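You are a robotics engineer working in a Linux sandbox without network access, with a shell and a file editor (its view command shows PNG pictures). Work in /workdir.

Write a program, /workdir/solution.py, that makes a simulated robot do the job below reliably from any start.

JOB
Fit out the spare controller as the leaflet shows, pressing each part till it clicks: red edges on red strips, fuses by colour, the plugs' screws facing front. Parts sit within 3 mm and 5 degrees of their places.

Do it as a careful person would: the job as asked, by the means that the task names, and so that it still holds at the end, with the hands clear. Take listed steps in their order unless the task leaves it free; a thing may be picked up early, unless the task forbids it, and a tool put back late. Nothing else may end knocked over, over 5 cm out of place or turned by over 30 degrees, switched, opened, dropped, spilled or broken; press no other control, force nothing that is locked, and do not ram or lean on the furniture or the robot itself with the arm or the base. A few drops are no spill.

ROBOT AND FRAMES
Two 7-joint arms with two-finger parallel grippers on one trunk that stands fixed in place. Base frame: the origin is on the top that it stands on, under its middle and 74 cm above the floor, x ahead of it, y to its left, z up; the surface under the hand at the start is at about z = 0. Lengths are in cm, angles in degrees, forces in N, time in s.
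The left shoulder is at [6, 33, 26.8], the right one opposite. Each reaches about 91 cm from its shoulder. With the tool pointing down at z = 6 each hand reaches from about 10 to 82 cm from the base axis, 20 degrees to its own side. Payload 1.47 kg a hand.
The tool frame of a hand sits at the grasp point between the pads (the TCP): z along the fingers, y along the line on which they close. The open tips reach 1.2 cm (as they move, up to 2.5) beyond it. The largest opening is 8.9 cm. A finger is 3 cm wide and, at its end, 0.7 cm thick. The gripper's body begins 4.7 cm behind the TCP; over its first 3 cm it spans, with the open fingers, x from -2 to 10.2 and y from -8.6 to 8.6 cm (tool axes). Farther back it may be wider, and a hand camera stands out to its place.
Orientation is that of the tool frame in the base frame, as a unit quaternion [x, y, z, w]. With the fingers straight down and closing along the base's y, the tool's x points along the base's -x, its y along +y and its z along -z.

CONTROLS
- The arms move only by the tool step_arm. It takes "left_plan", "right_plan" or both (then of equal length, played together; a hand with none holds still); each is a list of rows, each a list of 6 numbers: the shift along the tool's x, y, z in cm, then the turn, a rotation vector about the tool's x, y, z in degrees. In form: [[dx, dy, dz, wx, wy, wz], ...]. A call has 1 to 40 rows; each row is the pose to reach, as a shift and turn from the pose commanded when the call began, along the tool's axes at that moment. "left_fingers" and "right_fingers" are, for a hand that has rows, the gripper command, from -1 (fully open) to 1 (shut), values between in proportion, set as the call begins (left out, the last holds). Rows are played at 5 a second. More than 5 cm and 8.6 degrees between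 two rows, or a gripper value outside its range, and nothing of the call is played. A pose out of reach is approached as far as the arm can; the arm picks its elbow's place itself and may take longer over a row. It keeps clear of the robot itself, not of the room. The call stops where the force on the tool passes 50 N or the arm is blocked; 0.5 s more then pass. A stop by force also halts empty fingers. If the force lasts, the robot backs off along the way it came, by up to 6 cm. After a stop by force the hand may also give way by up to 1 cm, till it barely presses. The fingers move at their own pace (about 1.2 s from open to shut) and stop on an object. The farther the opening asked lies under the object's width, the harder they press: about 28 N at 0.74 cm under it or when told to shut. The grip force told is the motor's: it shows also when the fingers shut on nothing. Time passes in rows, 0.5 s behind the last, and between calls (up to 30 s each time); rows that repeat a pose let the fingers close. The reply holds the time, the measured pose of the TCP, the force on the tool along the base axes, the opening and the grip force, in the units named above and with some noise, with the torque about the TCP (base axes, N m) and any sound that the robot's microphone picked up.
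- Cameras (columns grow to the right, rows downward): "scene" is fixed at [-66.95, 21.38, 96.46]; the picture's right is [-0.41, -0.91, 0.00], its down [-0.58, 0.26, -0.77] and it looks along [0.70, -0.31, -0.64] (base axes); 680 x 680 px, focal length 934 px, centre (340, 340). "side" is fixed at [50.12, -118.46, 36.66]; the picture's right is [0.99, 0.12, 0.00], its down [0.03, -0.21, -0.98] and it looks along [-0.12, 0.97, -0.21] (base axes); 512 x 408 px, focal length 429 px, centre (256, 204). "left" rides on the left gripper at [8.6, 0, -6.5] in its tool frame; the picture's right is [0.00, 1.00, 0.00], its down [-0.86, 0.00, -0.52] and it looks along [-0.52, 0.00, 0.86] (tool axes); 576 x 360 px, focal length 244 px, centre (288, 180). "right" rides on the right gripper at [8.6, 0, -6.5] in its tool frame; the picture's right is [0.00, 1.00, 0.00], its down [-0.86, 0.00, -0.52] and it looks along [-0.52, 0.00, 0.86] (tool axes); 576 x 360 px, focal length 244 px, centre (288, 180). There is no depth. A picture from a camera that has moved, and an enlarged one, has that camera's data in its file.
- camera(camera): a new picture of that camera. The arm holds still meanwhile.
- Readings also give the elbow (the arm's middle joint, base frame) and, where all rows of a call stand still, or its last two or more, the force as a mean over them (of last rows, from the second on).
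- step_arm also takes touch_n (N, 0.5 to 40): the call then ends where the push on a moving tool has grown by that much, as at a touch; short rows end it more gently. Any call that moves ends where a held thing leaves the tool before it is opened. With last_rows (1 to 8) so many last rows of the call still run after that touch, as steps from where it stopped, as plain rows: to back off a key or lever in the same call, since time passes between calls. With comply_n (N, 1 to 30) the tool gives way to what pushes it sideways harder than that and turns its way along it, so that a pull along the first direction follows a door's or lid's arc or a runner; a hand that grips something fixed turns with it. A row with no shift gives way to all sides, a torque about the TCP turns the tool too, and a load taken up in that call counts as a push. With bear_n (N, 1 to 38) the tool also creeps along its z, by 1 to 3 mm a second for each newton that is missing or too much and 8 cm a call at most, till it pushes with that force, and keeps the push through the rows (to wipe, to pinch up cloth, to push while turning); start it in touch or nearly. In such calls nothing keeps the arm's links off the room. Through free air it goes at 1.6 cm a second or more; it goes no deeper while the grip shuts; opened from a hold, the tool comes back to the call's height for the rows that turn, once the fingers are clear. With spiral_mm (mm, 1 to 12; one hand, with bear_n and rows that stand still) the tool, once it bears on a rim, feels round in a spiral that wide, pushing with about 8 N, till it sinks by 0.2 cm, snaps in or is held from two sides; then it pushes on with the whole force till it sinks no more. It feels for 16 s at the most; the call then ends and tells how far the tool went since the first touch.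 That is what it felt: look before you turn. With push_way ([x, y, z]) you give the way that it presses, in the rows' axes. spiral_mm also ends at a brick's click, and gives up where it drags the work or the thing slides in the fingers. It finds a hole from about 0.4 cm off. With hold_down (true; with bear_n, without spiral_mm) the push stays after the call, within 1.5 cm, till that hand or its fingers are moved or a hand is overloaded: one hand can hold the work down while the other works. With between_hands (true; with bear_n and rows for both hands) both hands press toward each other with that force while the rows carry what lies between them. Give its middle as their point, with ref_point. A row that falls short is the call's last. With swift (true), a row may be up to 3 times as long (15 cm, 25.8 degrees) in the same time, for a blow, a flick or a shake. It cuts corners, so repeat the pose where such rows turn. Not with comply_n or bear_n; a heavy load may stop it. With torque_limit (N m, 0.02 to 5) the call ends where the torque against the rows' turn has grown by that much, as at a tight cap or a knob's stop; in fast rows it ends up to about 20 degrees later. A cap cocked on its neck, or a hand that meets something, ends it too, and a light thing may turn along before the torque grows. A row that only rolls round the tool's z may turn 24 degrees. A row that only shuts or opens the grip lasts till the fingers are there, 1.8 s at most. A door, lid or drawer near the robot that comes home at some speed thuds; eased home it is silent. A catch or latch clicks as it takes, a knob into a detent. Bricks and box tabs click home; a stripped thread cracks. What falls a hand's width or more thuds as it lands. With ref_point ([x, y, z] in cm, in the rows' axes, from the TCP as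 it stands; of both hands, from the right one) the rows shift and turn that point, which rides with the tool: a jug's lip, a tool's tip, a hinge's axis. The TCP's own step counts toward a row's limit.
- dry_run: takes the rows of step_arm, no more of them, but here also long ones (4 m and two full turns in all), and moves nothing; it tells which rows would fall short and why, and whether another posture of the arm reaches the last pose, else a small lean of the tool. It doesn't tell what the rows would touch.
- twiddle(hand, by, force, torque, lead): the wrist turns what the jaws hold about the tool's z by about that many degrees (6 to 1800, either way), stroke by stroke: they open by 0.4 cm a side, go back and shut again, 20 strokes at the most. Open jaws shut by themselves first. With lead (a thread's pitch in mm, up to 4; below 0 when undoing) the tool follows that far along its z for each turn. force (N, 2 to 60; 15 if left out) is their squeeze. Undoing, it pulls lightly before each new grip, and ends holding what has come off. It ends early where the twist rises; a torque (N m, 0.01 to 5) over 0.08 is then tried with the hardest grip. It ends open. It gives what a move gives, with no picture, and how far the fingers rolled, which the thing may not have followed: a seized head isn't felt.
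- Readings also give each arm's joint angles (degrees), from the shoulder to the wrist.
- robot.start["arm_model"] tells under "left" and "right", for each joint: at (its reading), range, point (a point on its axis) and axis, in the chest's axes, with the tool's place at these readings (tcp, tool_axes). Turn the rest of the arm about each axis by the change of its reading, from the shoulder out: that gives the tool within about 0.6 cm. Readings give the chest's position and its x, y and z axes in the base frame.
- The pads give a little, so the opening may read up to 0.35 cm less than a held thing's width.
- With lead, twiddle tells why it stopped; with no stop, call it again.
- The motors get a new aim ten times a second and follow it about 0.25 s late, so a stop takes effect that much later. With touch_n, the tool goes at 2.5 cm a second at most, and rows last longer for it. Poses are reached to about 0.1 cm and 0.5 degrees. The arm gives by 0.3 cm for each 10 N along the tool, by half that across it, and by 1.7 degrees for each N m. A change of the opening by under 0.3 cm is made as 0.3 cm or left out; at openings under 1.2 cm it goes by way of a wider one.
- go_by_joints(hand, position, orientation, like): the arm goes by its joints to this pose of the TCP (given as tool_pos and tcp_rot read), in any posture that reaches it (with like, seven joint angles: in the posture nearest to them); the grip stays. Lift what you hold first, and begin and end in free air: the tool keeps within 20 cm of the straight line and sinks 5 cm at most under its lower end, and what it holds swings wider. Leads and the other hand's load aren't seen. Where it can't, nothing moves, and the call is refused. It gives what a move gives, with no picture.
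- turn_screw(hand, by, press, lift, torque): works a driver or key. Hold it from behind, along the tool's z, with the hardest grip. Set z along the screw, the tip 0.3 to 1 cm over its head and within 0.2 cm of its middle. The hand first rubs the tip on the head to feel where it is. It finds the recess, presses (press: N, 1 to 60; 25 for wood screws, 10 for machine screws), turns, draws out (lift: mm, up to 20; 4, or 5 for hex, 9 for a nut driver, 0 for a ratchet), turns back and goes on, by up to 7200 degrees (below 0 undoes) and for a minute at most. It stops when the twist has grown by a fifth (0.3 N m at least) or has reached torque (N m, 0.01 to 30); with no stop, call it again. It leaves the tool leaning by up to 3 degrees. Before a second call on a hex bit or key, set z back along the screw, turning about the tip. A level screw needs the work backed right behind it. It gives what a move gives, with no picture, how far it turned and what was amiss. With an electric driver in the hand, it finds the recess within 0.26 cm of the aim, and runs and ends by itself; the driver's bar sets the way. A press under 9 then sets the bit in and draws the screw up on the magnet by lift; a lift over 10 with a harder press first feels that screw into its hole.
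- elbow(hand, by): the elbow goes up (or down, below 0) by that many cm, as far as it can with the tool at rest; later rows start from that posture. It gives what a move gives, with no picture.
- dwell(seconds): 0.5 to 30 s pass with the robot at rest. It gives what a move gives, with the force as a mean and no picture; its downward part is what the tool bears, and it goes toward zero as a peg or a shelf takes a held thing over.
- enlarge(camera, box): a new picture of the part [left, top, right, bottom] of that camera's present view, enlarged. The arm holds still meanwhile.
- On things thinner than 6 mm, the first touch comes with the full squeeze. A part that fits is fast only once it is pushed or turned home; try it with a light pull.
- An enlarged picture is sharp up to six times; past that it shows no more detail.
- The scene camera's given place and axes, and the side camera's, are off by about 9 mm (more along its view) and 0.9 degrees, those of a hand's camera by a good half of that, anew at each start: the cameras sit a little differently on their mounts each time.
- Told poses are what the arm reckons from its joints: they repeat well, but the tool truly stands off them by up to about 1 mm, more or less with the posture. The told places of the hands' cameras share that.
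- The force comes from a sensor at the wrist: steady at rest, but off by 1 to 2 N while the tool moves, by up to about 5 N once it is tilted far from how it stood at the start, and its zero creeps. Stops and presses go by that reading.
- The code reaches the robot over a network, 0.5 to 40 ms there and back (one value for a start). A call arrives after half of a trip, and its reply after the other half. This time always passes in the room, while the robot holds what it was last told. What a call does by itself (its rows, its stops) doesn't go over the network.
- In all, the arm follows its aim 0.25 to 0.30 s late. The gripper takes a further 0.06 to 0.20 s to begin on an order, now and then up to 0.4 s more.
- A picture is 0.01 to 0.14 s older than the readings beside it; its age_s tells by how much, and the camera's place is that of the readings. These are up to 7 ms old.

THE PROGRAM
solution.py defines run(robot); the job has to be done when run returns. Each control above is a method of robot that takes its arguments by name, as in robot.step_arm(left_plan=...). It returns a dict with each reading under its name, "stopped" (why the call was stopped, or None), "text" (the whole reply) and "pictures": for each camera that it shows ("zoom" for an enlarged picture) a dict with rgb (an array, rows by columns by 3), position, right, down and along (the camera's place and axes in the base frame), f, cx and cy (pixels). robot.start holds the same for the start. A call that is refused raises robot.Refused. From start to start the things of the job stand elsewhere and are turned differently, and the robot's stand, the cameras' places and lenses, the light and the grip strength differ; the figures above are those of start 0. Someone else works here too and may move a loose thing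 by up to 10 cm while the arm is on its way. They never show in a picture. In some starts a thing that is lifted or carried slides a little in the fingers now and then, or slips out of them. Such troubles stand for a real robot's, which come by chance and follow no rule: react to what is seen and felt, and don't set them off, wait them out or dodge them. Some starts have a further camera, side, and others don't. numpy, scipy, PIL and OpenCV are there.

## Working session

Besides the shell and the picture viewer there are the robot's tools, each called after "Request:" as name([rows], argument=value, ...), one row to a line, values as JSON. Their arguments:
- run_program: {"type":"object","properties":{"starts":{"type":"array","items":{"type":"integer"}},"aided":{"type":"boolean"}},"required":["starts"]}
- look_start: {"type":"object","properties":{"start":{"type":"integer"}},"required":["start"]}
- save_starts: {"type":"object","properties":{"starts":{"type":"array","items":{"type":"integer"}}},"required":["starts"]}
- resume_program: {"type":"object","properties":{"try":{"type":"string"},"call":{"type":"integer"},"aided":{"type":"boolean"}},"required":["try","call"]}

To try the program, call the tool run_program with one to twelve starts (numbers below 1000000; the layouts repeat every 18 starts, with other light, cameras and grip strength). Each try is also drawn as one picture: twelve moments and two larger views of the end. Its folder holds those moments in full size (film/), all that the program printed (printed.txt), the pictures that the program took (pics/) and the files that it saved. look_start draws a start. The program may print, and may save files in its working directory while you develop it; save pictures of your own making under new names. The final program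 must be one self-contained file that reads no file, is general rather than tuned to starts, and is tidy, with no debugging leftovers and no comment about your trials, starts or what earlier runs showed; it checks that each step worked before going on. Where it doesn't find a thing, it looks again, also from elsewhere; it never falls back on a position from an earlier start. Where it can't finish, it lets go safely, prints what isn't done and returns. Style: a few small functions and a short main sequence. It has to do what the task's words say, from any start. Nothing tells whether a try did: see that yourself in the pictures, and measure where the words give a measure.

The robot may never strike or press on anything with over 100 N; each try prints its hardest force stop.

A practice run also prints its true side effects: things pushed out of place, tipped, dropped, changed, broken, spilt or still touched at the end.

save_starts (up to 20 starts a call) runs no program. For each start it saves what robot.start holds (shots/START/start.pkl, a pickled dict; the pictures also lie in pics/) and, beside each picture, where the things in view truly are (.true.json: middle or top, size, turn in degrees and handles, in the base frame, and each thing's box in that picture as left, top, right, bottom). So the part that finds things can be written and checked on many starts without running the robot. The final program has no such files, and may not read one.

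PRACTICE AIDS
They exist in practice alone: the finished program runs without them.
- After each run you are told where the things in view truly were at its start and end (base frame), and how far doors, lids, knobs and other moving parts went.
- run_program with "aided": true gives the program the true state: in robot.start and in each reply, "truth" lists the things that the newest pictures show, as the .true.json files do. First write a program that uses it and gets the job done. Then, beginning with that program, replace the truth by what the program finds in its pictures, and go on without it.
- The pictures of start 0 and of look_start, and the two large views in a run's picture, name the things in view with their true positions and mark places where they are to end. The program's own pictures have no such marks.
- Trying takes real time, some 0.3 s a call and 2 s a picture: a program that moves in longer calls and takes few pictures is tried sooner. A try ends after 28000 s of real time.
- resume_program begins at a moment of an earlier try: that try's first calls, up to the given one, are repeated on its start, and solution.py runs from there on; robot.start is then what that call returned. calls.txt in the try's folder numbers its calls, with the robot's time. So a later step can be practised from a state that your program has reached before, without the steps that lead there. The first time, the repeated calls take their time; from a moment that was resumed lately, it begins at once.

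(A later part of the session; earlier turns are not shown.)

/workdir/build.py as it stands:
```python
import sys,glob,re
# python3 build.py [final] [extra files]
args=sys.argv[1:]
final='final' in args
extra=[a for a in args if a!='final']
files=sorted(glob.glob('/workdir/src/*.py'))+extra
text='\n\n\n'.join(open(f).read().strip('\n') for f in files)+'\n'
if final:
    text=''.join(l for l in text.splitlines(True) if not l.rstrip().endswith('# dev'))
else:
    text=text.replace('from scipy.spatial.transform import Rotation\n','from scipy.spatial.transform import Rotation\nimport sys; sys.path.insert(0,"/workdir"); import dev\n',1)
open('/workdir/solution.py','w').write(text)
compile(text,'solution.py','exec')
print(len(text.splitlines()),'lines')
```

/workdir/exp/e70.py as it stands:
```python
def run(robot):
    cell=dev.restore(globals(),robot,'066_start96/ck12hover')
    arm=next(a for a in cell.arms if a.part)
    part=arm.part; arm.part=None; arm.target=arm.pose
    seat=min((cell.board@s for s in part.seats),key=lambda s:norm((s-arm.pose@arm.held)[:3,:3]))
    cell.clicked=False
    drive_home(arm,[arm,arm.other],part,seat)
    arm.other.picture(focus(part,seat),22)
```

Request:
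resume_program(try="066_start96", call=1105)

```text
start 96: the program ran to its end; ended at 2064 s after 18 calls; force stops 0; side effects: none; picture: runs/067_start96/film.png
truly, at the start (base frame, cm): stepper driver middle [18.6, -13.4, 0.7], turned -145.0 degrees; stepper driver middle [3.9, 15.9, 0.7], turned -121.0 degrees; stepper driver middle [16.8, -0.9, 0.7], turned -7.0 degrees; stepper driver middle [34.8, -31.4, 0.7], turned 175.0 degrees; stepper driver middle [50.4, -15.4, 0.7], turned -155.0 degrees; processor board middle [6.0, 6.4, 0.7], turned -153.0 degrees; relay middle [24.7, 18.3, 0.9], turned -135.0 degrees; red fuse middle [46.8, -48.2, 1.4], turned -75.0 degrees; yellow fuse middle [47.2, -30.1, 0.2], turned -19.0 degrees; small terminal plug middle [50.5, -28.2, 1.1], turned -72.0 degrees; medium terminal plug middle [44.3, -25.1, 1.1], turned -10.0 degrees; large terminal plug middle [42.8, -34.8, 1.1], turned -55.0 degrees; fan bridge middle [67.6, -16.9, 2.2], turned -131.0 degrees; fan middle [63.0, -38.7, 0.8], turned 84.0 degrees; controller leaflet middle [51.2, 4.7, 13.3], turned -42.0 degrees; fuse holder middle [46.2, -46.3, 0.6], turned -75.0 degrees
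truly, at the end (base frame, cm): stepper driver middle [34.7, -21.2, 2.6], turned 135.0 degrees; stepper driver middle [33.4, -19.2, 2.5], turned -44.0 degrees; stepper driver middle [26.0, -12.8, 2.6], turned -45.0 degrees; stepper driver middle [29.0, -15.9, 2.3], turned -45.0 degrees; stepper driver middle [31.0, -17.9, 2.3], turned -45.0 degrees; processor board middle [22.7, -16.3, 2.1], turned -45.0 degrees; relay middle [27.1, -20.7, 3.0], turned -44.0 degrees; red fuse middle [30.0, 0.1, 0.2], turned 63.0 degrees; yellow fuse middle [31.7, -25.4, 2.4], turned 135.0 degrees; small terminal plug middle [28.9, -9.8, 2.4], turned -44.0 degrees; medium terminal plug middle [32.3, -13.2, 2.4], turned -46.0 degrees; large terminal plug middle [36.4, -17.3, 2.4], turned -45.0 degrees; fan bridge middle [29.9, -16.7, 3.4], turned -45.0 degrees; fan middle [63.0, -38.7, 0.8], turned 84.0 degrees; controller leaflet middle [51.2, 4.7, 13.3], turned -42.0 degrees; fuse holder middle [45.5, -46.5, 0.6], turned -55.0 degrees
```

```bash
cd /workdir && cat runs/067_start96/dbg.txt | cut -c1-200; cat runs/067_start96/printed.txt; ls runs/067_start96 runs/067_start96/pics; grep -E "TROUBLE|FITTED|left the|heard" runs/066_start96/dbg.txt | cut -c1-150; tail -22 runs/067_start96/calls.txt
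```

```text
track [[0.0, 0.01, 0.21, -0.04, -0.02, -0.03], [-0.02, 0.01, -0.07, 0.0, -0.02, -0.05], [0.02, 0.04, 0.03, 0.06, 0.0, 0.03]] [0.497 0.73  0.622 0.753]
   [o001]
seated [ 0.   -0.01  0.06 -0.04  0.02  0.03] proud 0.06 False
  bear 15 0 {} [2.24 0.84 7.99] [ 1.  -0.1 15.2] t=2051
   ~ step_arm #1108 t=2053.2 ['heard: snap']
  bear 22 0 {} [2.23 0.79 7.9 ] [ 1.   0.1 20.9] t=2053
  bear 22 0 {} [2.24 0.78 7.9 ] [ 2.3  2.1 19.6] t=2055
  bear 2 0 {} [2.16 0.45 7.94] [1.8 2.1 1.9] t=2057
track [[0.01, -0.0, 0.07, -0.09, 0.01, 0.04], [-0.01, 0.04, -0.08, 0.01, -0.01, -0.05], [0.02, 0.03, 0.03, 0.06, -0.02, 0.02]] [0.543 0.72  0.618 0.758]
   [o002]
seated [ 0.01 -0.   -0.07 -0.09 -0.01 -0.04] proud -0.06 True
FITTED fan bridge True t=2060
runs/067_start96:
calls.txt
dbg.txt
film
film.png
o001_track_0.png
o001_track_1.png
o002_track_0.png
o002_track_1.png
pics
printed.txt
solution.py

runs/067_start96/pics:
1173_zoom.json
1173_zoom.png
1174_zoom.json
1174_zoom.png
1189_zoom.json
1189_zoom.png
1190_zoom.json
1190_zoom.png
1191_zoom.json
1191_zoom.png
TROUBLE stepper driver 1 the stepper driver 1 is no longer where it was t=222
   ~ step_arm #225 t=358.6 ['heard: snap']
FITTED stepper driver 1 True t=365
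   ~ step_arm #293 t=470.5 ['heard: snap']
FITTED stepper driver 2 True t=479
   ~ step_arm #355 t=573.3 ['heard: snap']
FITTED stepper driver 3 True t=582
   ~ step_arm #465 t=789.5 ['heard: snap']
FITTED stepper driver 4 True t=798
   ~ step_arm #538 t=926.2 ['heard: snap']
FITTED stepper driver 5 True t=935
   ~ step_arm #624 t=1087.4 ['heard: snap']
FITTED processor board True t=1096
   ~ step_arm #692 t=1208.5 ['heard: snap']
FITTED relay True t=1217
   ~ step_arm #770 t=1332.9 ['heard: snap']
FITTED red fuse True t=1342
   ~ step_arm #863 t=1481.0 ['heard: snap']
FITTED yellow fuse True t=1490
   ~ step_arm #927 t=1656.7 ['heard: snap']
FITTED 3-pole plug True t=1665
   ~ step_arm #987 t=1803.2 ['heard: snap']
FITTED 4-pole plug True t=1810
   ~ step_arm #1031 t=1892.5 ['heard: snap']
FITTED 6-pole plug True t=1899
   ~ step_arm #1114 t=2050.6 ['heard: snap', 'stopped in row 6 (right hand): the force on the tool passed its limit at 50 N (the readings are from']
FITTED fan bridge True t=2059
   ~ step_arm #1163 t=2128.0 ['heard: snap']
FITTED fan True t=2137
1102 2032.0 s step_arm
1103 2034.0 s step_arm
1104 2034.9 s step_arm
1105 2036.5 s step_arm
1106 2036.6 s enlarge
1107 2036.7 s enlarge
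1108 2041.8 s step_arm
1109 2043.0 s step_arm
1110 2044.0 s step_arm
1111 2045.0 s step_arm
1112 2046.0 s step_arm
1113 2046.9 s step_arm
1114 2049.2 s step_arm
1115 2051.2 s step_arm
1116 2053.2 s step_arm
1117 2055.2 s step_arm
1118 2057.1 s step_arm
1119 2058.7 s step_arm
1120 2060.3 s step_arm
1121 2060.3 s enlarge
1122 2060.4 s enlarge
1123 2063.8 s enlarge
```

View /workdir/runs/067_start96/film.png

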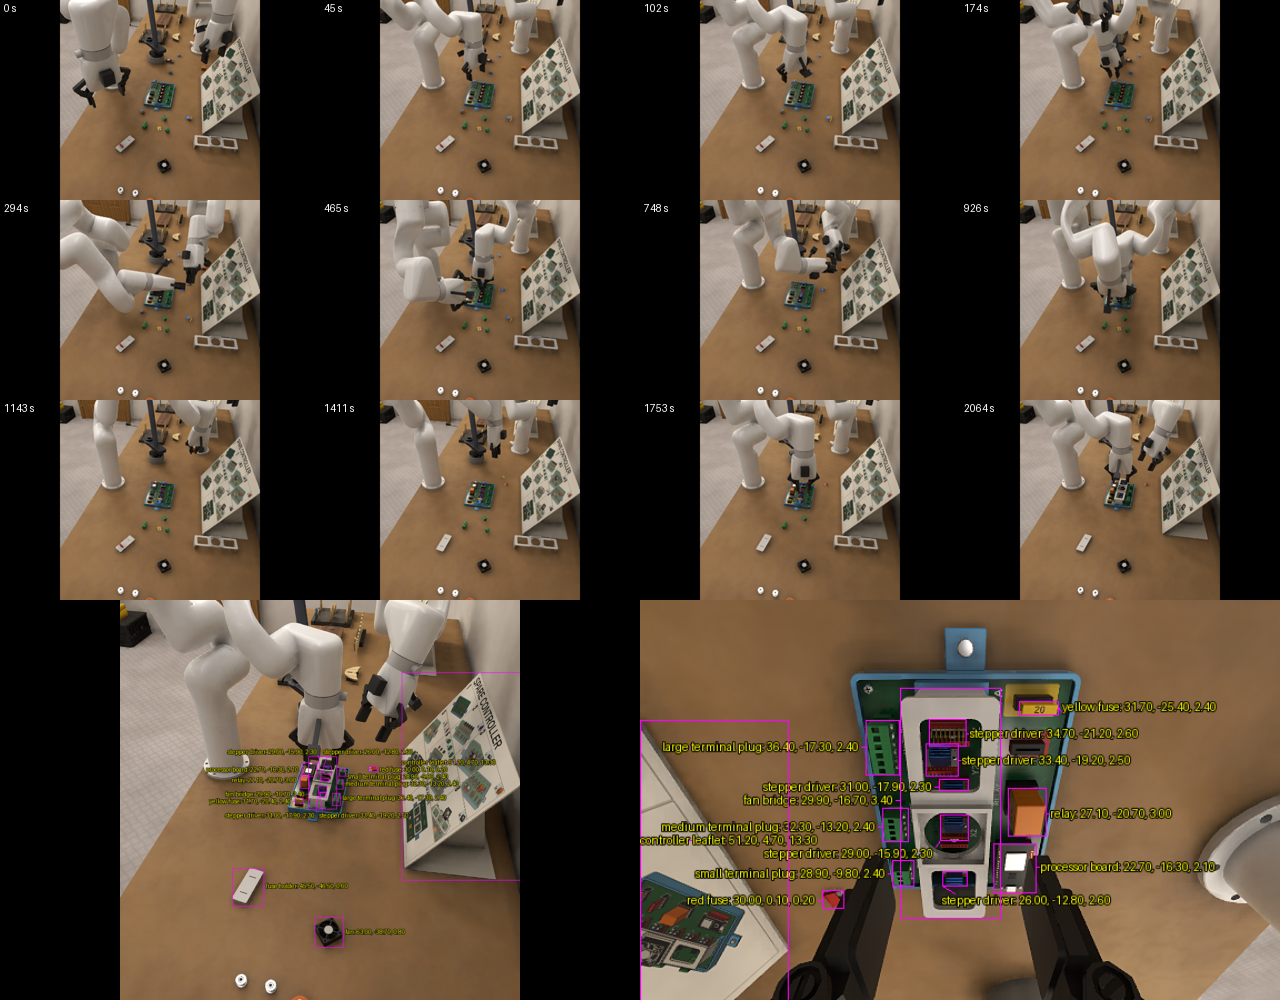

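View /workdir/runs/066_start96/film.png

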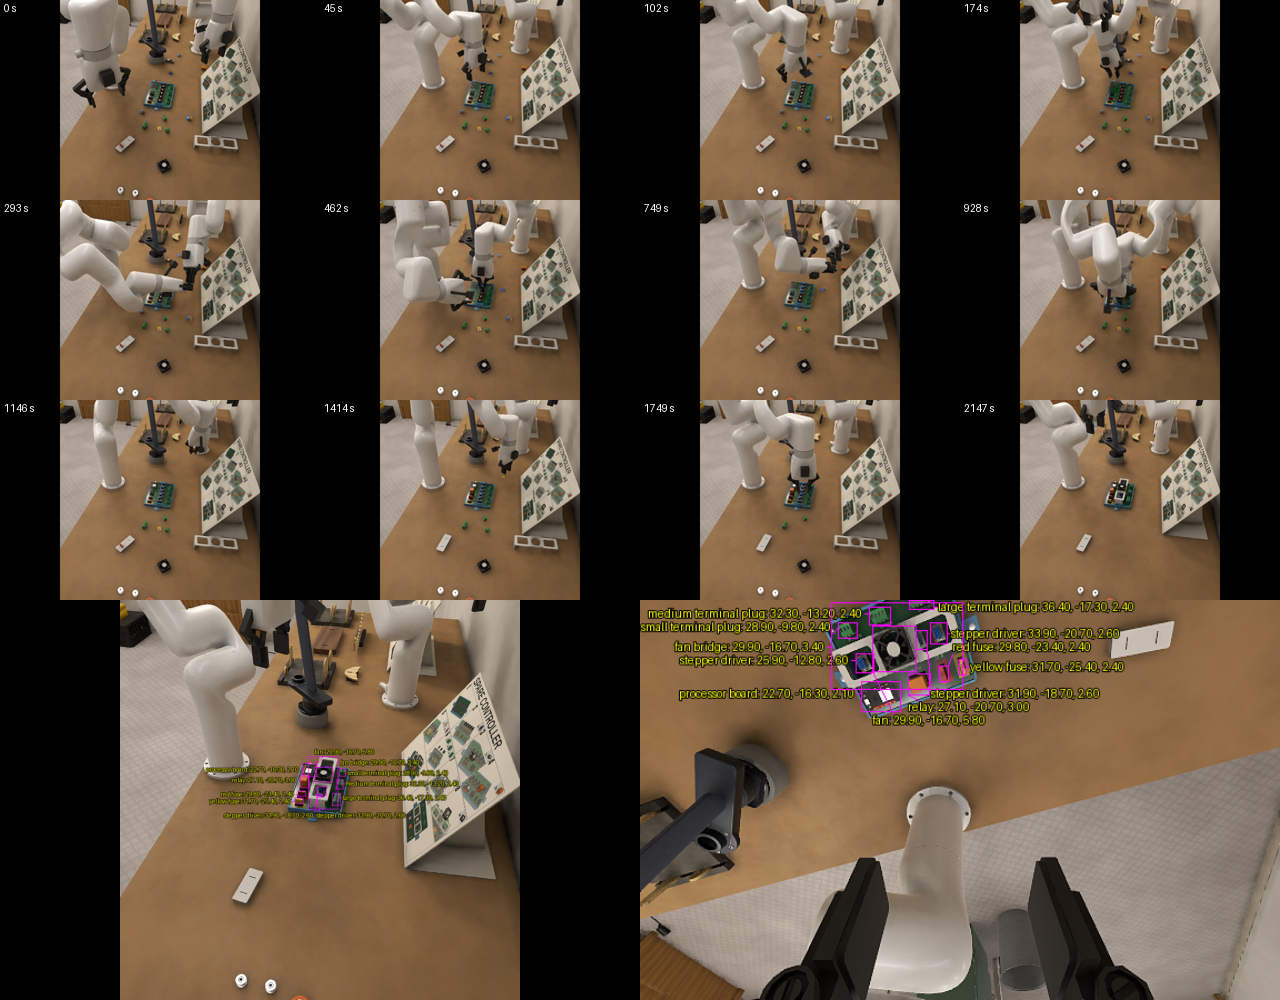

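```bash
cd /workdir && sed -n '958,990p' runs/063_start71/calls.txt; sed -i 's/066_start96/063_start71/' exp/e70.py; python3 build.py exp/e70.py
```

```text
958 1745.3 s step_arm
959 1745.3 s enlarge
960 1745.3 s enlarge
961 1751.0 s step_arm
962 1751.9 s step_arm
963 1752.9 s step_arm
964 1753.8 s step_arm
965 1754.7 s step_arm
966 1756.7 s step_arm
967 1758.6 s step_arm
968 1760.5 s step_arm
969 1762.5 s step_arm
970 1764.4 s step_arm
971 1766.0 s step_arm
972 1767.5 s step_arm
973 1767.5 s enlarge
974 1767.5 s enlarge
975 1773.4 s step_arm
976 1774.5 s step_arm
977 1775.4 s step_arm
978 1777.6 s step_arm
979 1780.1 s step_arm
980 1782.0 s step_arm
981 1783.9 s step_arm
982 1785.9 s step_arm
983 1787.8 s step_arm
984 1789.7 s step_arm
985 1791.3 s step_arm
986 1792.4 s step_arm
987 1792.4 s enlarge
988 1792.4 s enlarge
989 1798.8 s go_by_joints
990 1800.2 s step_arm
1805 lines
```

Request:
resume_program(try="063_start71", call=972)

```text
start 71: the program ran to its end; ended at 1809 s after 15 calls; force stops 0; side effects: none; picture: runs/068_start71/film.png
truly, at the start (base frame, cm): stepper driver middle [40.3, -7.4, 0.7], turned 60.0 degrees; stepper driver middle [20.4, -10.4, 0.7], turned 116.0 degrees; stepper driver middle [29.7, 10.9, 0.7], turned -167.0 degrees; stepper driver middle [46.5, 12.3, 0.7], turned 94.0 degrees; stepper driver middle [37.0, 1.5, 0.7], turned -95.0 degrees; processor board middle [13.2, -1.9, 0.7], turned 81.0 degrees; relay middle [38.5, 12.5, 0.9], turned -11.0 degrees; red fuse middle [40.7, -51.7, 0.2], turned 88.0 degrees; yellow fuse middle [21.5, -37.3, 0.2], turned -168.0 degrees; small terminal plug middle [24.1, -29.9, 1.1], turned -94.0 degrees; medium terminal plug middle [33.6, -29.3, 1.1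], turned -88.0 degrees; large terminal plug middle [43.2, -30.0, 1.1], turned -107.0 degrees; fan bridge middle [25.1, -56.7, 2.2], turned 4.0 degrees; fan middle [38.1, -43.9, 0.8], turned -121.0 degrees; controller leaflet middle [59.8, -15.2, 13.3], turned -90.0 degrees; fuse holder middle [30.5, -44.5, 0.6], turned -90.0 degrees
truly, at the end (base frame, cm): stepper driver middle [29.3, -13.0, 2.6], turned -90.0 degrees; stepper driver middle [49.1, 1.2, 1.4], turned -97.0 degrees; stepper driver middle [29.3, -10.2, 2.6], turned -90.0 degrees; stepper driver middle [29.3, -18.6, 2.6], turned -89.0 degrees; stepper driver middle [29.3, -7.4, 2.6], turned -90.0 degrees; processor board middle [24.5, -7.5, 2.1], turned -90.0 degrees; relay middle [24.5, -13.8, 3.0], turned 90.0 degrees; red fuse middle [24.5, -17.6, 2.4], turned 91.0 degrees; yellow fuse middle [41.1, 1.3, 1.0], turned -91.0 degrees; small terminal plug middle [33.5, -7.4, 2.4], turned -90.0 degrees; medium terminal plug middle [33.5, -12.2, 2.5], turned -90.0 degrees; large terminal plug middle [33.5, -18.0, 2.4], turned -90.0 degrees; fan bridge middle [29.3, -13.0, 3.4], turned 90.0 degrees; fan middle [38.1, -43.9, 0.8], turned -121.0 degrees; controller leaflet middle [59.9, -15.2, 13.3], turned -90.0 degrees; fuse holder middle [30.5, -44.5, 0.6], turned -90.0 degrees
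```

```bash
cd /workdir && cat runs/068_start71/dbg.txt | cut -c1-200; cat runs/068_start71/printed.txt
```

```text
track [[0.03, 0.02, 0.22, -0.22, 0.06, 0.01], [0.0, 0.01, -0.02, 0.05, 0.01, -0.03], [-0.01, 0.02, 0.06, 0.03, -0.01, 0.01]] [0.672 0.798 0.587 0.679]
   [o001]
seated [-0.03  0.03  0.05  0.22  0.06 -0.01] proud 0.07 False
  bear 15 0 {} [-2.23  0.91  8.05] [-1.3 -1.  15.5] t=1794
  bear 22 0 {} [-2.2   0.91  7.99] [-1.8  0.9 22.3] t=1796
   ~ step_arm #968 t=1798.2 ['heard: snap']
  bear 28 0 {} [-2.15  0.87  7.91] [-0.6  0.7 27.8] t=1798
  bear 28 0 {} [-2.15  0.87  7.91] [-0.5  0.7 27.7] t=1800
  bear 2 0 {} [-1.87  0.56  7.93] [ 0.9 -1.5  3.3] t=1802
track [[0.01, 0.01, 0.08, -0.31, 0.08, -0.0], [-0.01, 0.02, -0.03, 0.03, 0.01, -0.0], [-0.01, 0.01, 0.05, 0.04, -0.01, 0.01]] [0.642 0.826 0.561 0.677]
   [o002]
seated [-0.01  0.02 -0.08  0.31  0.08  0.  ] proud -0.06 True
FITTED fan bridge True t=1805
```

```bash
cd /workdir && python3 build.py final && cp -r src /tmp/src_069 && python3 -m pyflakes solution.py 2>&1 | head; sed -n 1,125p solution.py
```

```text
1753 lines
python3.13: No module named pyflakes
"""Fits out the spare controller: drivers, processor, relay, fuses, plugs, fan bridge and fan.

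Everything is modelled as coloured boxes. The hand cameras are calibrated on the controller, and a
part is located by fitting its model to enlarged pictures. A part that lies on its side is passed
from one hand to the other to bring it upright. Lengths are in cm, angles in degrees, and poses are
4 x 4 matrices in the base frame unless their name says otherwise.
"""
import collections
import functools
import itertools

import cv2
import numpy as np
from numpy.linalg import inv, norm
from scipy import ndimage
from scipy.optimize import least_squares
from scipy.spatial.transform import Rotation


class Trouble(Exception):
    """A step could not be planned, or its check failed."""


# ---------------------------------------------------------------- poses and boxes

def shift(x, y, z):
    pose = np.eye(4)
    pose[:3, 3] = x, y, z
    return pose


def twist(six):
    """The pose given by a shift and a rotation vector."""
    pose = shift(*six[:3])
    pose[:3, :3] = Rotation.from_rotvec(six[3:], degrees=True).as_matrix()
    return pose


def untwist(pose):
    return np.r_[pose[:3, 3], Rotation.from_matrix(pose[:3, :3]).as_rotvec(degrees=True)]


def turn(axis, angle):
    return twist(angle * np.eye(6)[3 + "xyz".index(axis)])


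def carry(pose, points):
    return points @ np.swapaxes(pose[..., :3, :3], -1, -2) + (pose[:3, 3] if pose.ndim == 2 else pose[:, None, :3, 3])


def heading(vector):
    return np.degrees(np.arctan2(vector[1], vector[0]))


PALETTE = dict(table=(135, 103, 72), red=(185, 50, 46), blue=(35, 80, 150), tray=(90, 150, 205),
               green=(65, 160, 95), pcb=(35, 90, 55), black=(42, 42, 42), white=(200, 200, 196),
               gold=(170, 135, 60), orange=(215, 115, 45), yellow=(212, 168, 42), metal=(170, 170, 168))
COLOURS = list(PALETTE)


def box(colour, x, y, dx, dy, bottom, top):
    return [(COLOURS.index(colour), x - dx / 2, y - dy / 2, bottom, x + dx / 2, y + dy / 2, top)]


def boxes(colour, xs, ys, dx, dy, bottom, top):
    return [box(colour, x, y, dx, dy, bottom, top)[0] for x in xs for y in ys]


def walls(colour, x, y, outer, inner, bottom, top):
    """Four walls round a rectangular hole."""
    (ox, oy), (ix, iy) = outer, inner
    return (boxes(colour, x + BOTH * (ox + ix) / 4, [y], (ox - ix) / 2, oy, bottom, top)
            + boxes(colour, [x], y + BOTH * (oy + iy) / 4, ix, (oy - iy) / 2, bottom, top))


def row(count, pitch):
    return (np.arange(count) - (count - 1) / 2) * pitch


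BOTH = row(2, 2)


class Model:
    """A rigid thing made of coloured boxes."""

    def __init__(self, pieces):
        pieces = np.array(pieces, float)
        self.colour, self.low, self.high = pieces[:, 0].astype(int), pieces[:, 1:4], pieces[:, 4:]
        self.middle = (self.low.min(0) + self.high.max(0)) / 2
        self.size = self.high.max(0) - self.low.min(0)
        self.corners = np.vstack([list(itertools.product(*zip(low, high))) for low, high in zip(self.low, self.high)])

    def hull(self):
        """One box round it all."""
        return Model([[0, *self.low.min(0), *self.high.max(0)]])

    def body(self):
        """The model without its pins and labels."""
        return Model(np.c_[self.colour, self.low, self.high][(self.high - self.low).min(1) > .1])

    @functools.lru_cache
    def skin(self, spacing):
        """Points on the faces of all boxes."""
        points = []
        for low, high in zip(self.low, self.high):
            steps = [np.linspace(0, 1, int(np.ceil(length / spacing)) + 1) for length in high - low]
            grid = np.array(list(itertools.product(*steps)))
            points.append(low + grid[((grid == 0) | (grid == 1)).any(1)] * (high - low))
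        return np.vstack(points)

    def lying(self, turned):
        """Its pose on the bench when turned in this way, with its middle over the origin."""
        return shift(*-carry(turned, self.middle)[:2], -carry(turned, self.corners)[:, 2].min()) @ turned

    def distance(self, points):
        """How far points lie outside the boxes (negative inside)."""
        best = np.full(points.shape[:-1], np.inf)
        for low, high in zip(self.low, self.high):
            out = np.maximum(low - points, points - high)
            best = np.minimum(best, norm(np.maximum(out, 0), axis=-1) + np.minimum(out.max(-1), 0))
        return best
```

```bash
cd /workdir && grep -v '# dev$' src/d_vision.py; grep -v '# dev$' src/f_survey.py
```

```text
# ---------------------------------------------------------------- fitting models to pictures

def tone(rgb):
    """Brightness and two hues, on a log scale so that shade changes little but the first."""
    r, g, b = np.moveaxis(np.log(np.asarray(rgb, np.float32) + 12), -1, 0)
    return np.stack([(r + g + b) / 6, (r - b) * .7, g - (r + b) / 2], -1)


def colour_table():
    """How unlike (0 to 1) every RGB value is to each colour, allowing for shade and glare."""
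    tones = tone(np.stack(np.meshgrid(*[np.arange(2, 256, 4)] * 3, indexing="ij"), -1))
    table = np.ones((len(PALETTE), 64, 64, 64), np.float32)
    for unlike, (name, rgb) in zip(table, PALETTE.items()):
        shades = (.55, .75, 1, 1.25) if name == "white" else (.3, .42, .55, .75, 1, 1.25)
        for shade, glare in itertools.product(shades, (0, 15) if name == "table" else (0, 15, 35, 65, 110)):
            miss = np.square((tones - tone(np.multiply(rgb, shade) + glare)) / np.float32([.2, .22, .17])).sum(-1)
            np.minimum(unlike, miss + glare / 250, out=unlike)
    return table


UNLIKE = colour_table()
LEAST_UNLIKE = UNLIKE.min(0)


class View:
    """A picture from a hand's camera, balanced so that the bench has its usual hue."""

    def __init__(self, picture, arm):
        self.arm, self.posture, self.other_posture = arm, arm.joints, arm.other.joints
        self.rgb, self.f = picture["rgb"], picture["f"]
        self.centre = np.array([picture["cx"], picture["cy"]]) - .5
        self.size = np.array(self.rgb.shape[1::-1])
        smooth = cv2.GaussianBlur(self.rgb.astype(np.float32), (0, 0), .7)
        if arm.balance is None:
            bench = (abs(tone(smooth) - tone(PALETTE["table"])) < [.5, .22, .13]).all(-1)
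            arm.balance = PALETTE["table"] / np.median(smooth[bench], 0) if bench.any() else np.ones(3)
        self.tone = tone(smooth * arm.balance)
        self.levels = np.minimum(smooth * arm.balance / 4, 63).astype(np.uint8)
        self.told = shift(*picture["position"])
        self.told[:3, :3] = Rotation.from_matrix(np.transpose([picture[k] for k in ("right", "down", "along")])).as_matrix()

    @property
    def pose(self):
        return self.told @ self.arm.mount

    def pixels(self, points):
        """Where points given in the camera's frame show."""
        return points[..., :2] / np.maximum(points[..., 2:], .1) * self.f + self.centre

    def project(self, points):
        return self.pixels(carry(inv(self.pose), np.asarray(points, float)))

    def rays(self, pixels):
        return np.c_[(pixels - self.centre) / self.f, np.ones(len(pixels))]

    def ground(self, pixels, height=0):
        """The points at a height that pixels show."""
        rays, origin = self.rays(pixels) @ self.pose[:3, :3].T, self.pose[:3, 3]
        return origin + rays * (height - origin[2]) / np.minimum(rays[:, 2:], -.05)

    def unlike(self, colour):
        return UNLIKE[COLOURS.index(colour)][tuple(np.moveaxis(self.levels, -1, 0))]

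    def bench(self):
        """Where the bare bench shows."""
        off = self.tone - tone(PALETTE["table"])
        wooden = (off[..., 0] > -.42) & (off[..., 0] < .25) & (off[..., 1] > -.14) & (off[..., 1] < .2) & (abs(off[..., 2]) < .1)
        return ndimage.binary_opening(wooden, np.ones((3, 3)), border_value=1)

    def mask(self, colour):
        """Where a colour shows."""
        mask = self.unlike(colour) < np.minimum(.8, LEAST_UNLIKE[tuple(np.moveaxis(self.levels, -1, 0))] + .08)
        if colour not in ("black", "white"):
            mask &= norm(self.tone[..., 1:], axis=-1) > .55 * norm(tone(PALETTE[colour])[1:])
        return mask & ~self.bench

    def everywhere(self, height):
        """For each pixel, the point at a height that it shows."""
        return self.ground(np.indices(self.size[::-1])[::-1].reshape(2, -1).T, height).reshape(*self.size[::-1], 3)

    def changes(self, earlier):
        """Where the picture shows a thing that an earlier one from about the same place does not."""
        source = earlier.project(self.everywhere(2)).astype(np.float32)
        before = cv2.remap(earlier.tone, source, None, cv2.INTER_LINEAR, borderMode=cv2.BORDER_REPLICATE)
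        offset = cv2.phaseCorrelate(self.tone[..., 1].copy(), before[..., 1].copy(), cv2.createHanningWindow(self.size, cv2.CV_32F))[0]
        before = ndimage.shift(before, (-offset[1], -offset[0], 0), order=1, mode="nearest")
        change = np.maximum(self.tone - cv2.dilate(before, None), cv2.erode(before, None) - self.tone).max(-1)
        changed = ndimage.binary_closing(cv2.blur(change, (3, 3)) > .07, np.ones((3, 3))) & ~self.bench
        return ndimage.binary_opening(changed, np.ones((5, 5)))

    def blank(self, mask):
        """Makes a part of the picture count as bare bench."""
        self.levels[mask] = np.array(PALETTE["table"]) // 4

    def lookup(self, mask, points):
        """What a mask of the picture holds where points show; False for those out of view."""
        pixels = self.project(points).reshape(len(points), -1, 2).astype(np.float32)
        return cv2.remap(np.uint8(mask), pixels, None, cv2.INTER_NEAREST).reshape(np.shape(points)[:-1]) > 0

    def likeness(self, pixels):
        """For each colour, how much more (up to 1) pixels look like it than like the bench."""
        levels = cv2.remap(self.levels, pixels.astype(np.float32), None, cv2.INTER_NEAREST)
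        unlike = UNLIKE[:, levels[..., 0], levels[..., 1], levels[..., 2]]
        return (unlike[0] - unlike) * ((pixels >= 0) & (pixels < self.size - 1)).all(-1)


def cast(scene, rays):
    """Depth, colour and normal of what rays meet in a scene of (model, pose in the camera's frame)."""
    depth, colour, normal = np.full(len(rays), 1e3), np.zeros(len(rays), int), np.zeros((len(rays), 3))
    every = np.arange(len(rays))
    for model, pose in scene:
        origin, slopes = inv(pose)[:3, 3], (1 / (rays @ pose[:3, :3] + 1e-9)).astype(np.float32).T[:, :, None]
        low, high = ((side - origin).astype(np.float32).T[:, None] * slopes for side in (model.low, model.high))
        entries = np.minimum(low, high)
        entry = entries.max(0)
        entry[(entry > np.maximum(low, high).min(0)) | (entry < 0)] = 2e3
        first = entry.argmin(1)
        hit = entry[every, first] < depth
        depth[hit], colour[hit] = entry[every, first][hit], model.colour[first[hit]]
        normal[hit] = pose[:3, :3].T[entries[:, every, first].argmax(0)[hit]]
    return depth, colour, normal


def hidden(scene, camera, points):
    """The share of the points that a scene of (model, pose) hides from a camera."""
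    points = carry(inv(camera), points)
    return (cast([(model, inv(camera) @ pose) for model, pose in scene], points / points[:, 2:])[0] < points[:, 2]).mean()


def shaded(view, colour, normal):
    """The tone expected of faces with these colours and normals."""
    light = np.where(colour > 0, .55 + .45 * abs(normal @ view.told[2, :3]), .8)
    return tone(np.array(list(PALETTE.values()), float)[colour] * light[:, None])


def outline(view, model, pose, others, spacing):
    """Visible points on a model's edges, with their pixels, the edges' normals and the expected contrast."""
    step = spacing * norm(carry(pose, model.middle)) / view.f
    points, axes = [], []
    for low, size in zip(model.low, model.high - model.low):
        for axis, (a, b) in itertools.product(range(3), itertools.product((0, 1), repeat=2)):
            count = int(size[axis] / step + .6) * (size.min() > .02)      # a label adds colour only
            along = np.outer((np.arange(count) + .5) / max(count, 1), np.eye(3)[axis])
            points.append(low + (np.roll([0, a, b], axis) + along) * size)
            axes += [axis] * count
    points = np.vstack(points)
    seen = carry(pose, points)
    pixels = view.pixels(seen)
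    across = (view.pixels(seen + .01 * pose[:3, :3].T[axes]) - pixels)[:, ::-1] * [1, -1]
    inside = (seen[:, 2] > 1) & (pixels > 4).all(1) & (pixels < view.size - 5).all(1)
    points, seen, pixels, across = points[inside], seen[inside], pixels[inside], across[inside]
    across /= norm(across, axis=1)[:, None] + 1e-9
    one, two = (cast([(model, pose), *others], view.rays(pixels + side * .25 * across)) for side in BOTH)
    differ = one[1] != two[1]
    visible = abs(np.minimum(one[0], two[0]) - seen[:, 2]) < .04 + seen[:, 2] / view.f
    visible &= differ | (abs((one[2] * two[2]).sum(1)) < .9)
    contrast = (shaded(view, *two[1:]) - shaded(view, *one[1:])) * differ[:, None]
    return points[visible], pixels[visible], across[visible], contrast[visible]


def snap(view, pixels, across, contrast, radius):
    """The picture's edges next to the expected ones, and how distinct they are. A wide search looks at coarse edges only."""
    scale = max(1, radius / 6)
    tones = cv2.GaussianBlur(view.tone, (0, 0), .7 * scale) if scale > 1 else view.tone
    steps = np.arange(-radius - scale, radius + 1.1 * scale, scale / 2)
    lines = pixels[:, None] + steps[:, None] * across[:, None]
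    profile = sum(cv2.remap(tones, np.float32(lines + side * across[:, None, ::-1] * [1, -1]), None, cv2.INTER_LINEAR,
                            borderMode=cv2.BORDER_REPLICATE) for side in (-1.5, 0, 1.5)) / 3
    slope, steps, strength = profile[:, 2:] - profile[:, :-2], steps[2:-2], norm(contrast, axis=1)[:, None]
    slope = np.where(strength > .15, (slope * contrast[:, None]).sum(2) / (strength + 1e-9), norm(slope, axis=2) * (scale == 1))
    peaks = slope[:, 1:-1] * (slope[:, 1:-1] >= slope[:, 2:]) * (slope[:, 1:-1] > slope[:, :-2])
    best, every = (peaks * np.exp(-(steps / radius) ** 2)).argmax(1), np.arange(len(pixels))
    a, b, c = (slope[every, best + k] for k in range(3))
    offset = steps[best] + scale / 4 * np.clip((a - c) / (a - 2 * b + c - 1e-9), -1, 1)
    return pixels + offset[:, None] * across, np.clip(b / .08 / scale ** .5, 0, 1) * (peaks[every, best] > .015)


def fit(sights, spread, radii=(12, 6, 3, 3), spacing=7):
    """Finds the values for which models best meet the edges in pictures.

    sights(values) lists (view, model, its pose in the camera's frame, other such models and poses).
    The values are expected near zero, within `spread`. Also returns each sight's share of edges met.
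    """
    values, prior = np.zeros(len(spread)), np.diag(1 / np.square(spread))
    for radius in radii:
        edges = []
        for view, model, pose, others in sights(values):
            points, pixels, across, contrast = outline(view, model, pose, others, spacing)
            found, weight = snap(view, pixels, across, contrast, radius) if len(points) else (pixels, np.zeros(0))
            edges.append((points, across, found, weight))

        def misses(at):
            return np.concatenate([((view.pixels(carry(pose, points)) - found) * across).sum(1)
                                   for (view, _, pose, _), (points, across, found, _) in zip(sights(at), edges)])

        miss, weight = misses(values), np.concatenate([edge[3] for edge in edges])
        slopes = np.transpose([(misses(values + 1e-4 * unit) - miss) / 1e-4 for unit in np.eye(len(values))])
        change = np.zeros(len(values))
        for _ in range(8):
            trust = weight / (1 + ((miss + slopes @ change) / (radius / 4)) ** 2) / (2 * radius)
            change = -np.linalg.solve(slopes.T @ (slopes * trust[:, None]) + prior, slopes.T @ (trust * miss) + prior @ values)
        values = values + change
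    met = np.split(weight * (abs(miss + slopes @ change) < 1.3), np.cumsum([len(edge[0]) for edge in edges])[:-1])
    return values, np.array([share.sum() / (len(share) + 5) for share in met])


def lattice(view, model, point, count, fineness):
    """A square of pixels round a point, `fineness` of them across the model, and the area (cm2) of each."""
    step = norm(model.size) / fineness
    offsets = np.stack(np.meshgrid(row(count, 1), row(count, 1)), -1)
    return view.project(point) + offsets * step * view.f / max(carry(inv(view.pose), point)[2], 1), step ** 2


def resemblance(view, model, pose, others=()):
    """The area that has the colours of a model in this pose, less the area that is bare bench; and the whole area."""
    pixels, area = lattice(view, model, carry(pose, model.middle), 72, 64)
    rays, eye = view.rays(pixels.reshape(-1, 2)), inv(view.pose)
    depth, colour, _ = cast([(model, eye @ pose)], rays)
    shown = depth < cast([(other, eye @ place) for other, place in others], rays)[0]
    return view.likeness(pixels).reshape(len(COLOURS), -1)[colour[shown], shown].sum() * area, shown.sum() * area


def guesses(view, model, rest, spot, count):
    """The likeliest poses of a model that lies near a spot in a given way, turned any way about the vertical."""
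    found, eye = [], inv(view.pose)
    middle = carry(shift(*spot[:2], 0) @ rest, model.middle)
    wide, narrow = (lattice(view, model, middle, size, 28)[0] for size in (55, 31))
    windows = np.lib.stride_tricks.sliding_window_view(view.likeness(wide), (25, 25), (1, 2))
    for angle in range(0, 360, 10):
        pose = shift(*spot[:2], 0) @ turn("z", angle) @ rest
        colour = cast([(model, eye @ pose)], view.rays(narrow.reshape(-1, 2)))[1].reshape(31, 31)
        score = windows[(colour[colour > 0], *np.nonzero(colour))].sum(0)
        down, right = np.unravel_index(score.argmax(), score.shape)
        found.append((score.max(), shift(*view.ground(wide[None, down + 15, right + 15], middle[2])[0] - middle) @ pose))
    best = []
    for _, pose in sorted(found, key=lambda guess: -guess[0]):
        if len(best) < count and all(norm(untwist(inv(pose) @ other)[3:]) > 45 for other in best):
            best.append(pose)
    return best


def settle(views, model, pose, spread, others=(), radii=(14, 7, 3, 3)):
    """Fits a model's pose to pictures, within `spread` along and about the base's axes. Also returns the share of edges met.

    All but the first picture may be a little out of place.
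    """
    pivot = shift(*carry(pose, model.middle))

    def moved(values):
        return pivot @ twist(values[:6]) @ inv(pivot) @ pose

    def sights(values):
        eyes = [inv(view.pose) @ shift(*error) for view, error in zip(views, np.r_[0, 0, 0, values[6:]].reshape(-1, 3))]
        return [(view, model, eye @ moved(values), [(other, eye @ place) for other, place in others]) for view, eye in zip(views, eyes)]

    values, shares = fit(sights, np.r_[spread, np.full(3 * len(views) - 3, .08)], radii)
    return moved(values), shares.mean()


def facing(views, model, pose, others):
    """How much better (cm2) the colours of a model agree with pictures as it is than when turned half round."""
    def agreement(view, guess):
        return resemblance(view, model, settle([view], model, guess, [.1, .1, .1, 2, 2, 2], others, (7, 3))[0], others)[0]

    return sum(agreement(view, pose) - agreement(view, pose @ turn("z", 180)) for view in views)
# ---------------------------------------------------------------- looking the bench over

LOOKOUTS = [("right", 28, -30), ("left", 26, 14), ("right", 48, -26), ("left", 30, -6), ("right", 28, -48), ("left", 24, 30)]


def bare(views, points):
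    """Which of the points on the bench lie bare in any of the pictures."""
    return np.any([view.lookup(ndimage.binary_opening(view.bench, np.ones((9, 9))), points) for view in views], 0)


class Relief:
    """The wall and the leaflets that lean toward it, charted in the controller's frame from where they hide the bench."""

    CORNER, CELLS = np.array([-110, -40, 0]), (220, 110, 45)

    def __init__(self, cell, views):
        ground = carry(cell.board, np.moveaxis(np.indices((*self.CELLS[:2], 1))[..., 0], 0, -1) + self.CORNER)
        regions = ndimage.label(bare(views, ground))[0]
        bench = regions == 1 + np.bincount(regions.ravel())[1:].argmax()
        wall = np.flatnonzero(bench.sum(0) > 8).max()
        off_bases = np.all([norm(ground - arm.base, axis=-1) > 14 for arm in cell.arms], 0)
        hidden = ndimage.binary_opening(~bench & off_bases, np.ones((8, 8)))
        hidden[:, :9 - self.CORNER[1]] = False
        height = hidden * ndimage.maximum_filter1d(np.minimum((hidden.cumsum(1) + 1) * LEAFLET_SLOPE, LEAFLET_HEIGHT), 11, 0)
        height[:, wall + 1:] = np.inf
        self.field = ndimage.distance_transform_edt(np.arange(self.CELLS[2]) >= height[..., None]) - .5

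    def distance(self, points):
        return ndimage.map_coordinates(self.field, (points - self.CORNER).reshape(-1, 3).T, order=1, mode="nearest").reshape(points.shape[:-1])


def patches(view, colour):
    """The patches of a colour that have bare bench round them."""
    _, _, stats, middles = cv2.connectedComponentsWithStats(cv2.morphologyEx(np.uint8(view.mask(colour)), cv2.MORPH_CLOSE, np.ones((5, 5))))
    circle = np.array([turn("z", angle)[:3, 0] for angle in range(0, 360, 15)])
    for (*corner, width, height, count), place in zip(stats[1:], view.ground(middles[1:], 1)):
        scale = carry(inv(view.pose), place)[2] / view.f
        whole = min(corner) > 0 and (np.add(corner, (width, height)) < view.size).all()
        ring = place + circle * (2.5 + scale * max(width, height) / 2)
        if whole and .25 < count * scale ** 2 < 120 and view.lookup(view.bench, ring).mean() > .3:
            yield Sighting(colour, place, count * scale ** 2)


def vacant(view, place, area=0):
    """Whether a picture shows nothing but bench at a place, over an area of 4 cm2 or more."""
    steps = row(5, max(area, 4) ** .5 / 4)
    return view.lookup(view.bench, place + np.array(list(itertools.product(steps, steps, [0])))).all()


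def candidates(cell, view, colour):
    """The patches of a colour that are no part of the controller or a tall thing. The white bridge may stand astride the controller."""
    known = cell.tall + cell.assembly()[:colour != "white"]
    return [patch for patch in patches(view, colour) if cell.off_controller(patch.place) < 58
            and min(model.distance(carry(inv(pose), patch.place)) for model, pose in known) > .3]


def note(cell, view):
    """Brings the sightings up to date with a picture."""
    cell.sightings = [old for old in cell.sightings if not vacant(view, old.place, old.area)]
    for colour in sorted({part.colour for part in cell.parts if not part.fitted}):
        cell.sightings += candidates(cell, view, colour)


def look_out(cell, side, x, y):
    """Pictures from high above a spot: the whole view, and its quarters enlarged. No pictures if the hand can't get there."""
    arm = cell.arms[side == "right"]
    if cell.board is not None:
        arm.other.park()
    if not arm.aim((x, y, 0), 50, (90, 80, 70)):
        return []
    views = [arm.picture()] + [arm.enlarged(middle, .55) for middle in itertools.product((0, 1), repeat=2)]
    return views


def spot_controller(view):
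    """The controller's pose, if the picture shows it."""
    cool = (view.tone[..., 1] < -.15) | (view.tone[..., 2] > .25)
    _, _, stats, middles = cv2.connectedComponentsWithStats(cv2.morphologyEx(np.uint8(cool), cv2.MORPH_CLOSE, np.ones((9, 9))))
    fits = [settle([view], CONTROLLER, guess, [1, 1, .1, .3, .3, 8], radii=(8, 5, 3, 3))
            for blob in 1 + np.argsort(-stats[1:, cv2.CC_STAT_AREA])[:2]
            for guess in guesses(view, CONTROLLER, np.eye(4), view.ground(middles[[blob]], PCB_TOP)[0], 2)]
    pose, share = max(fits, key=lambda result: result[1], default=(None, 0))
    return pose if share > .45 else None


def calibrate(cell):
    """Finds how the hands' cameras are mounted, and the controller's exact pose, from pictures all round it."""
    seen = []
    for arm in cell.arms:
        arm.other.park()
        outward = heading(cell.board[:3, 3] - arm.chain.point[0])
        for elevations, bearings in (((50, 60), (-100, -80, -60)), ((80, 70), (-130, -110, -90, -70)), ((55, 65), (0, 20, -20)),
                                     ((80, 70), (130, 110, 90, 70)), ((50, 60), (100, 80, 60))):
            if not arm.aim(cell.board[:3, 3], 22, elevations, outward + np.array(bearings)):
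                continue
            view = arm.picture(cell.board[:3, 3], 20)
            offset = guesses(view, CONTROLLER, np.eye(4), cell.board[:3, 3], 1)[0] - cell.board
            pose, share = settle([view], CONTROLLER, shift(*offset[:3, 3]) @ cell.board, [1, 1, 1, 2, 2, 2], radii=(24, 14, 8, 4, 3, 3))
            if share > .45:
                seen.append((cell.arms.index(arm), view.told, inv(view.pose) @ pose))
    if min(sum(hand == k for hand, _, _ in seen) for k in (0, 1)) < 2:
        raise Trouble("the controller can't be seen well enough")

    def misses(values):
        *mounts, board = values.reshape(3, 6)
        errors = [untwist(inv(cell.board @ twist(board)) @ told @ twist(mounts[hand]) @ pose) for hand, told, pose in seen]
        return np.r_[np.ravel(errors / np.repeat([.05, .12], 3)), values / ([.5, .5, 1.5, .6, .6, .6] * 2 + [9, 9, .04, .06, .06, 9])]

    *mounts, board = least_squares(misses, np.zeros(18), loss="soft_l1", f_scale=2).x.reshape(3, 6)
    cell.board = cell.board @ twist(board)
    for arm, mount in zip(cell.arms, mounts):
        arm.mount = twist(mount)


def survey(cell):
    """Finds the controller and the tall things, calibrates the cameras and notes where parts may lie."""
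    for arm in cell.arms:
        arm.rise(max(0, LEAFLET_HEIGHT + 13 - arm.pose[2, 3]))
    cell.tall[1:] = [(Model(box("white", 135, 0, 200, 300, 0, LEAFLET_HEIGHT)), np.eye(4))]
    lookouts, views, board = list(LOOKOUTS), [], None
    while board is None or len(lookouts) > 4:
        if not lookouts:
            raise Trouble("the controller is nowhere in view")
        latest = look_out(cell, *lookouts.pop(0))
        board = spot_controller(latest[0]) if latest and board is None else board
        views += latest
    cell.board = board
    cell.tall[1] = Relief(cell, views), cell.board
    calibrate(cell)
    for lookout in lookouts:
        views += look_out(cell, *lookout)
    cell.tall[1] = Relief(cell, views), cell.board
    cell.room = ndimage.distance_transform_edt(bare(views, BENCH))
    for view in views:
        note(cell, view)
```

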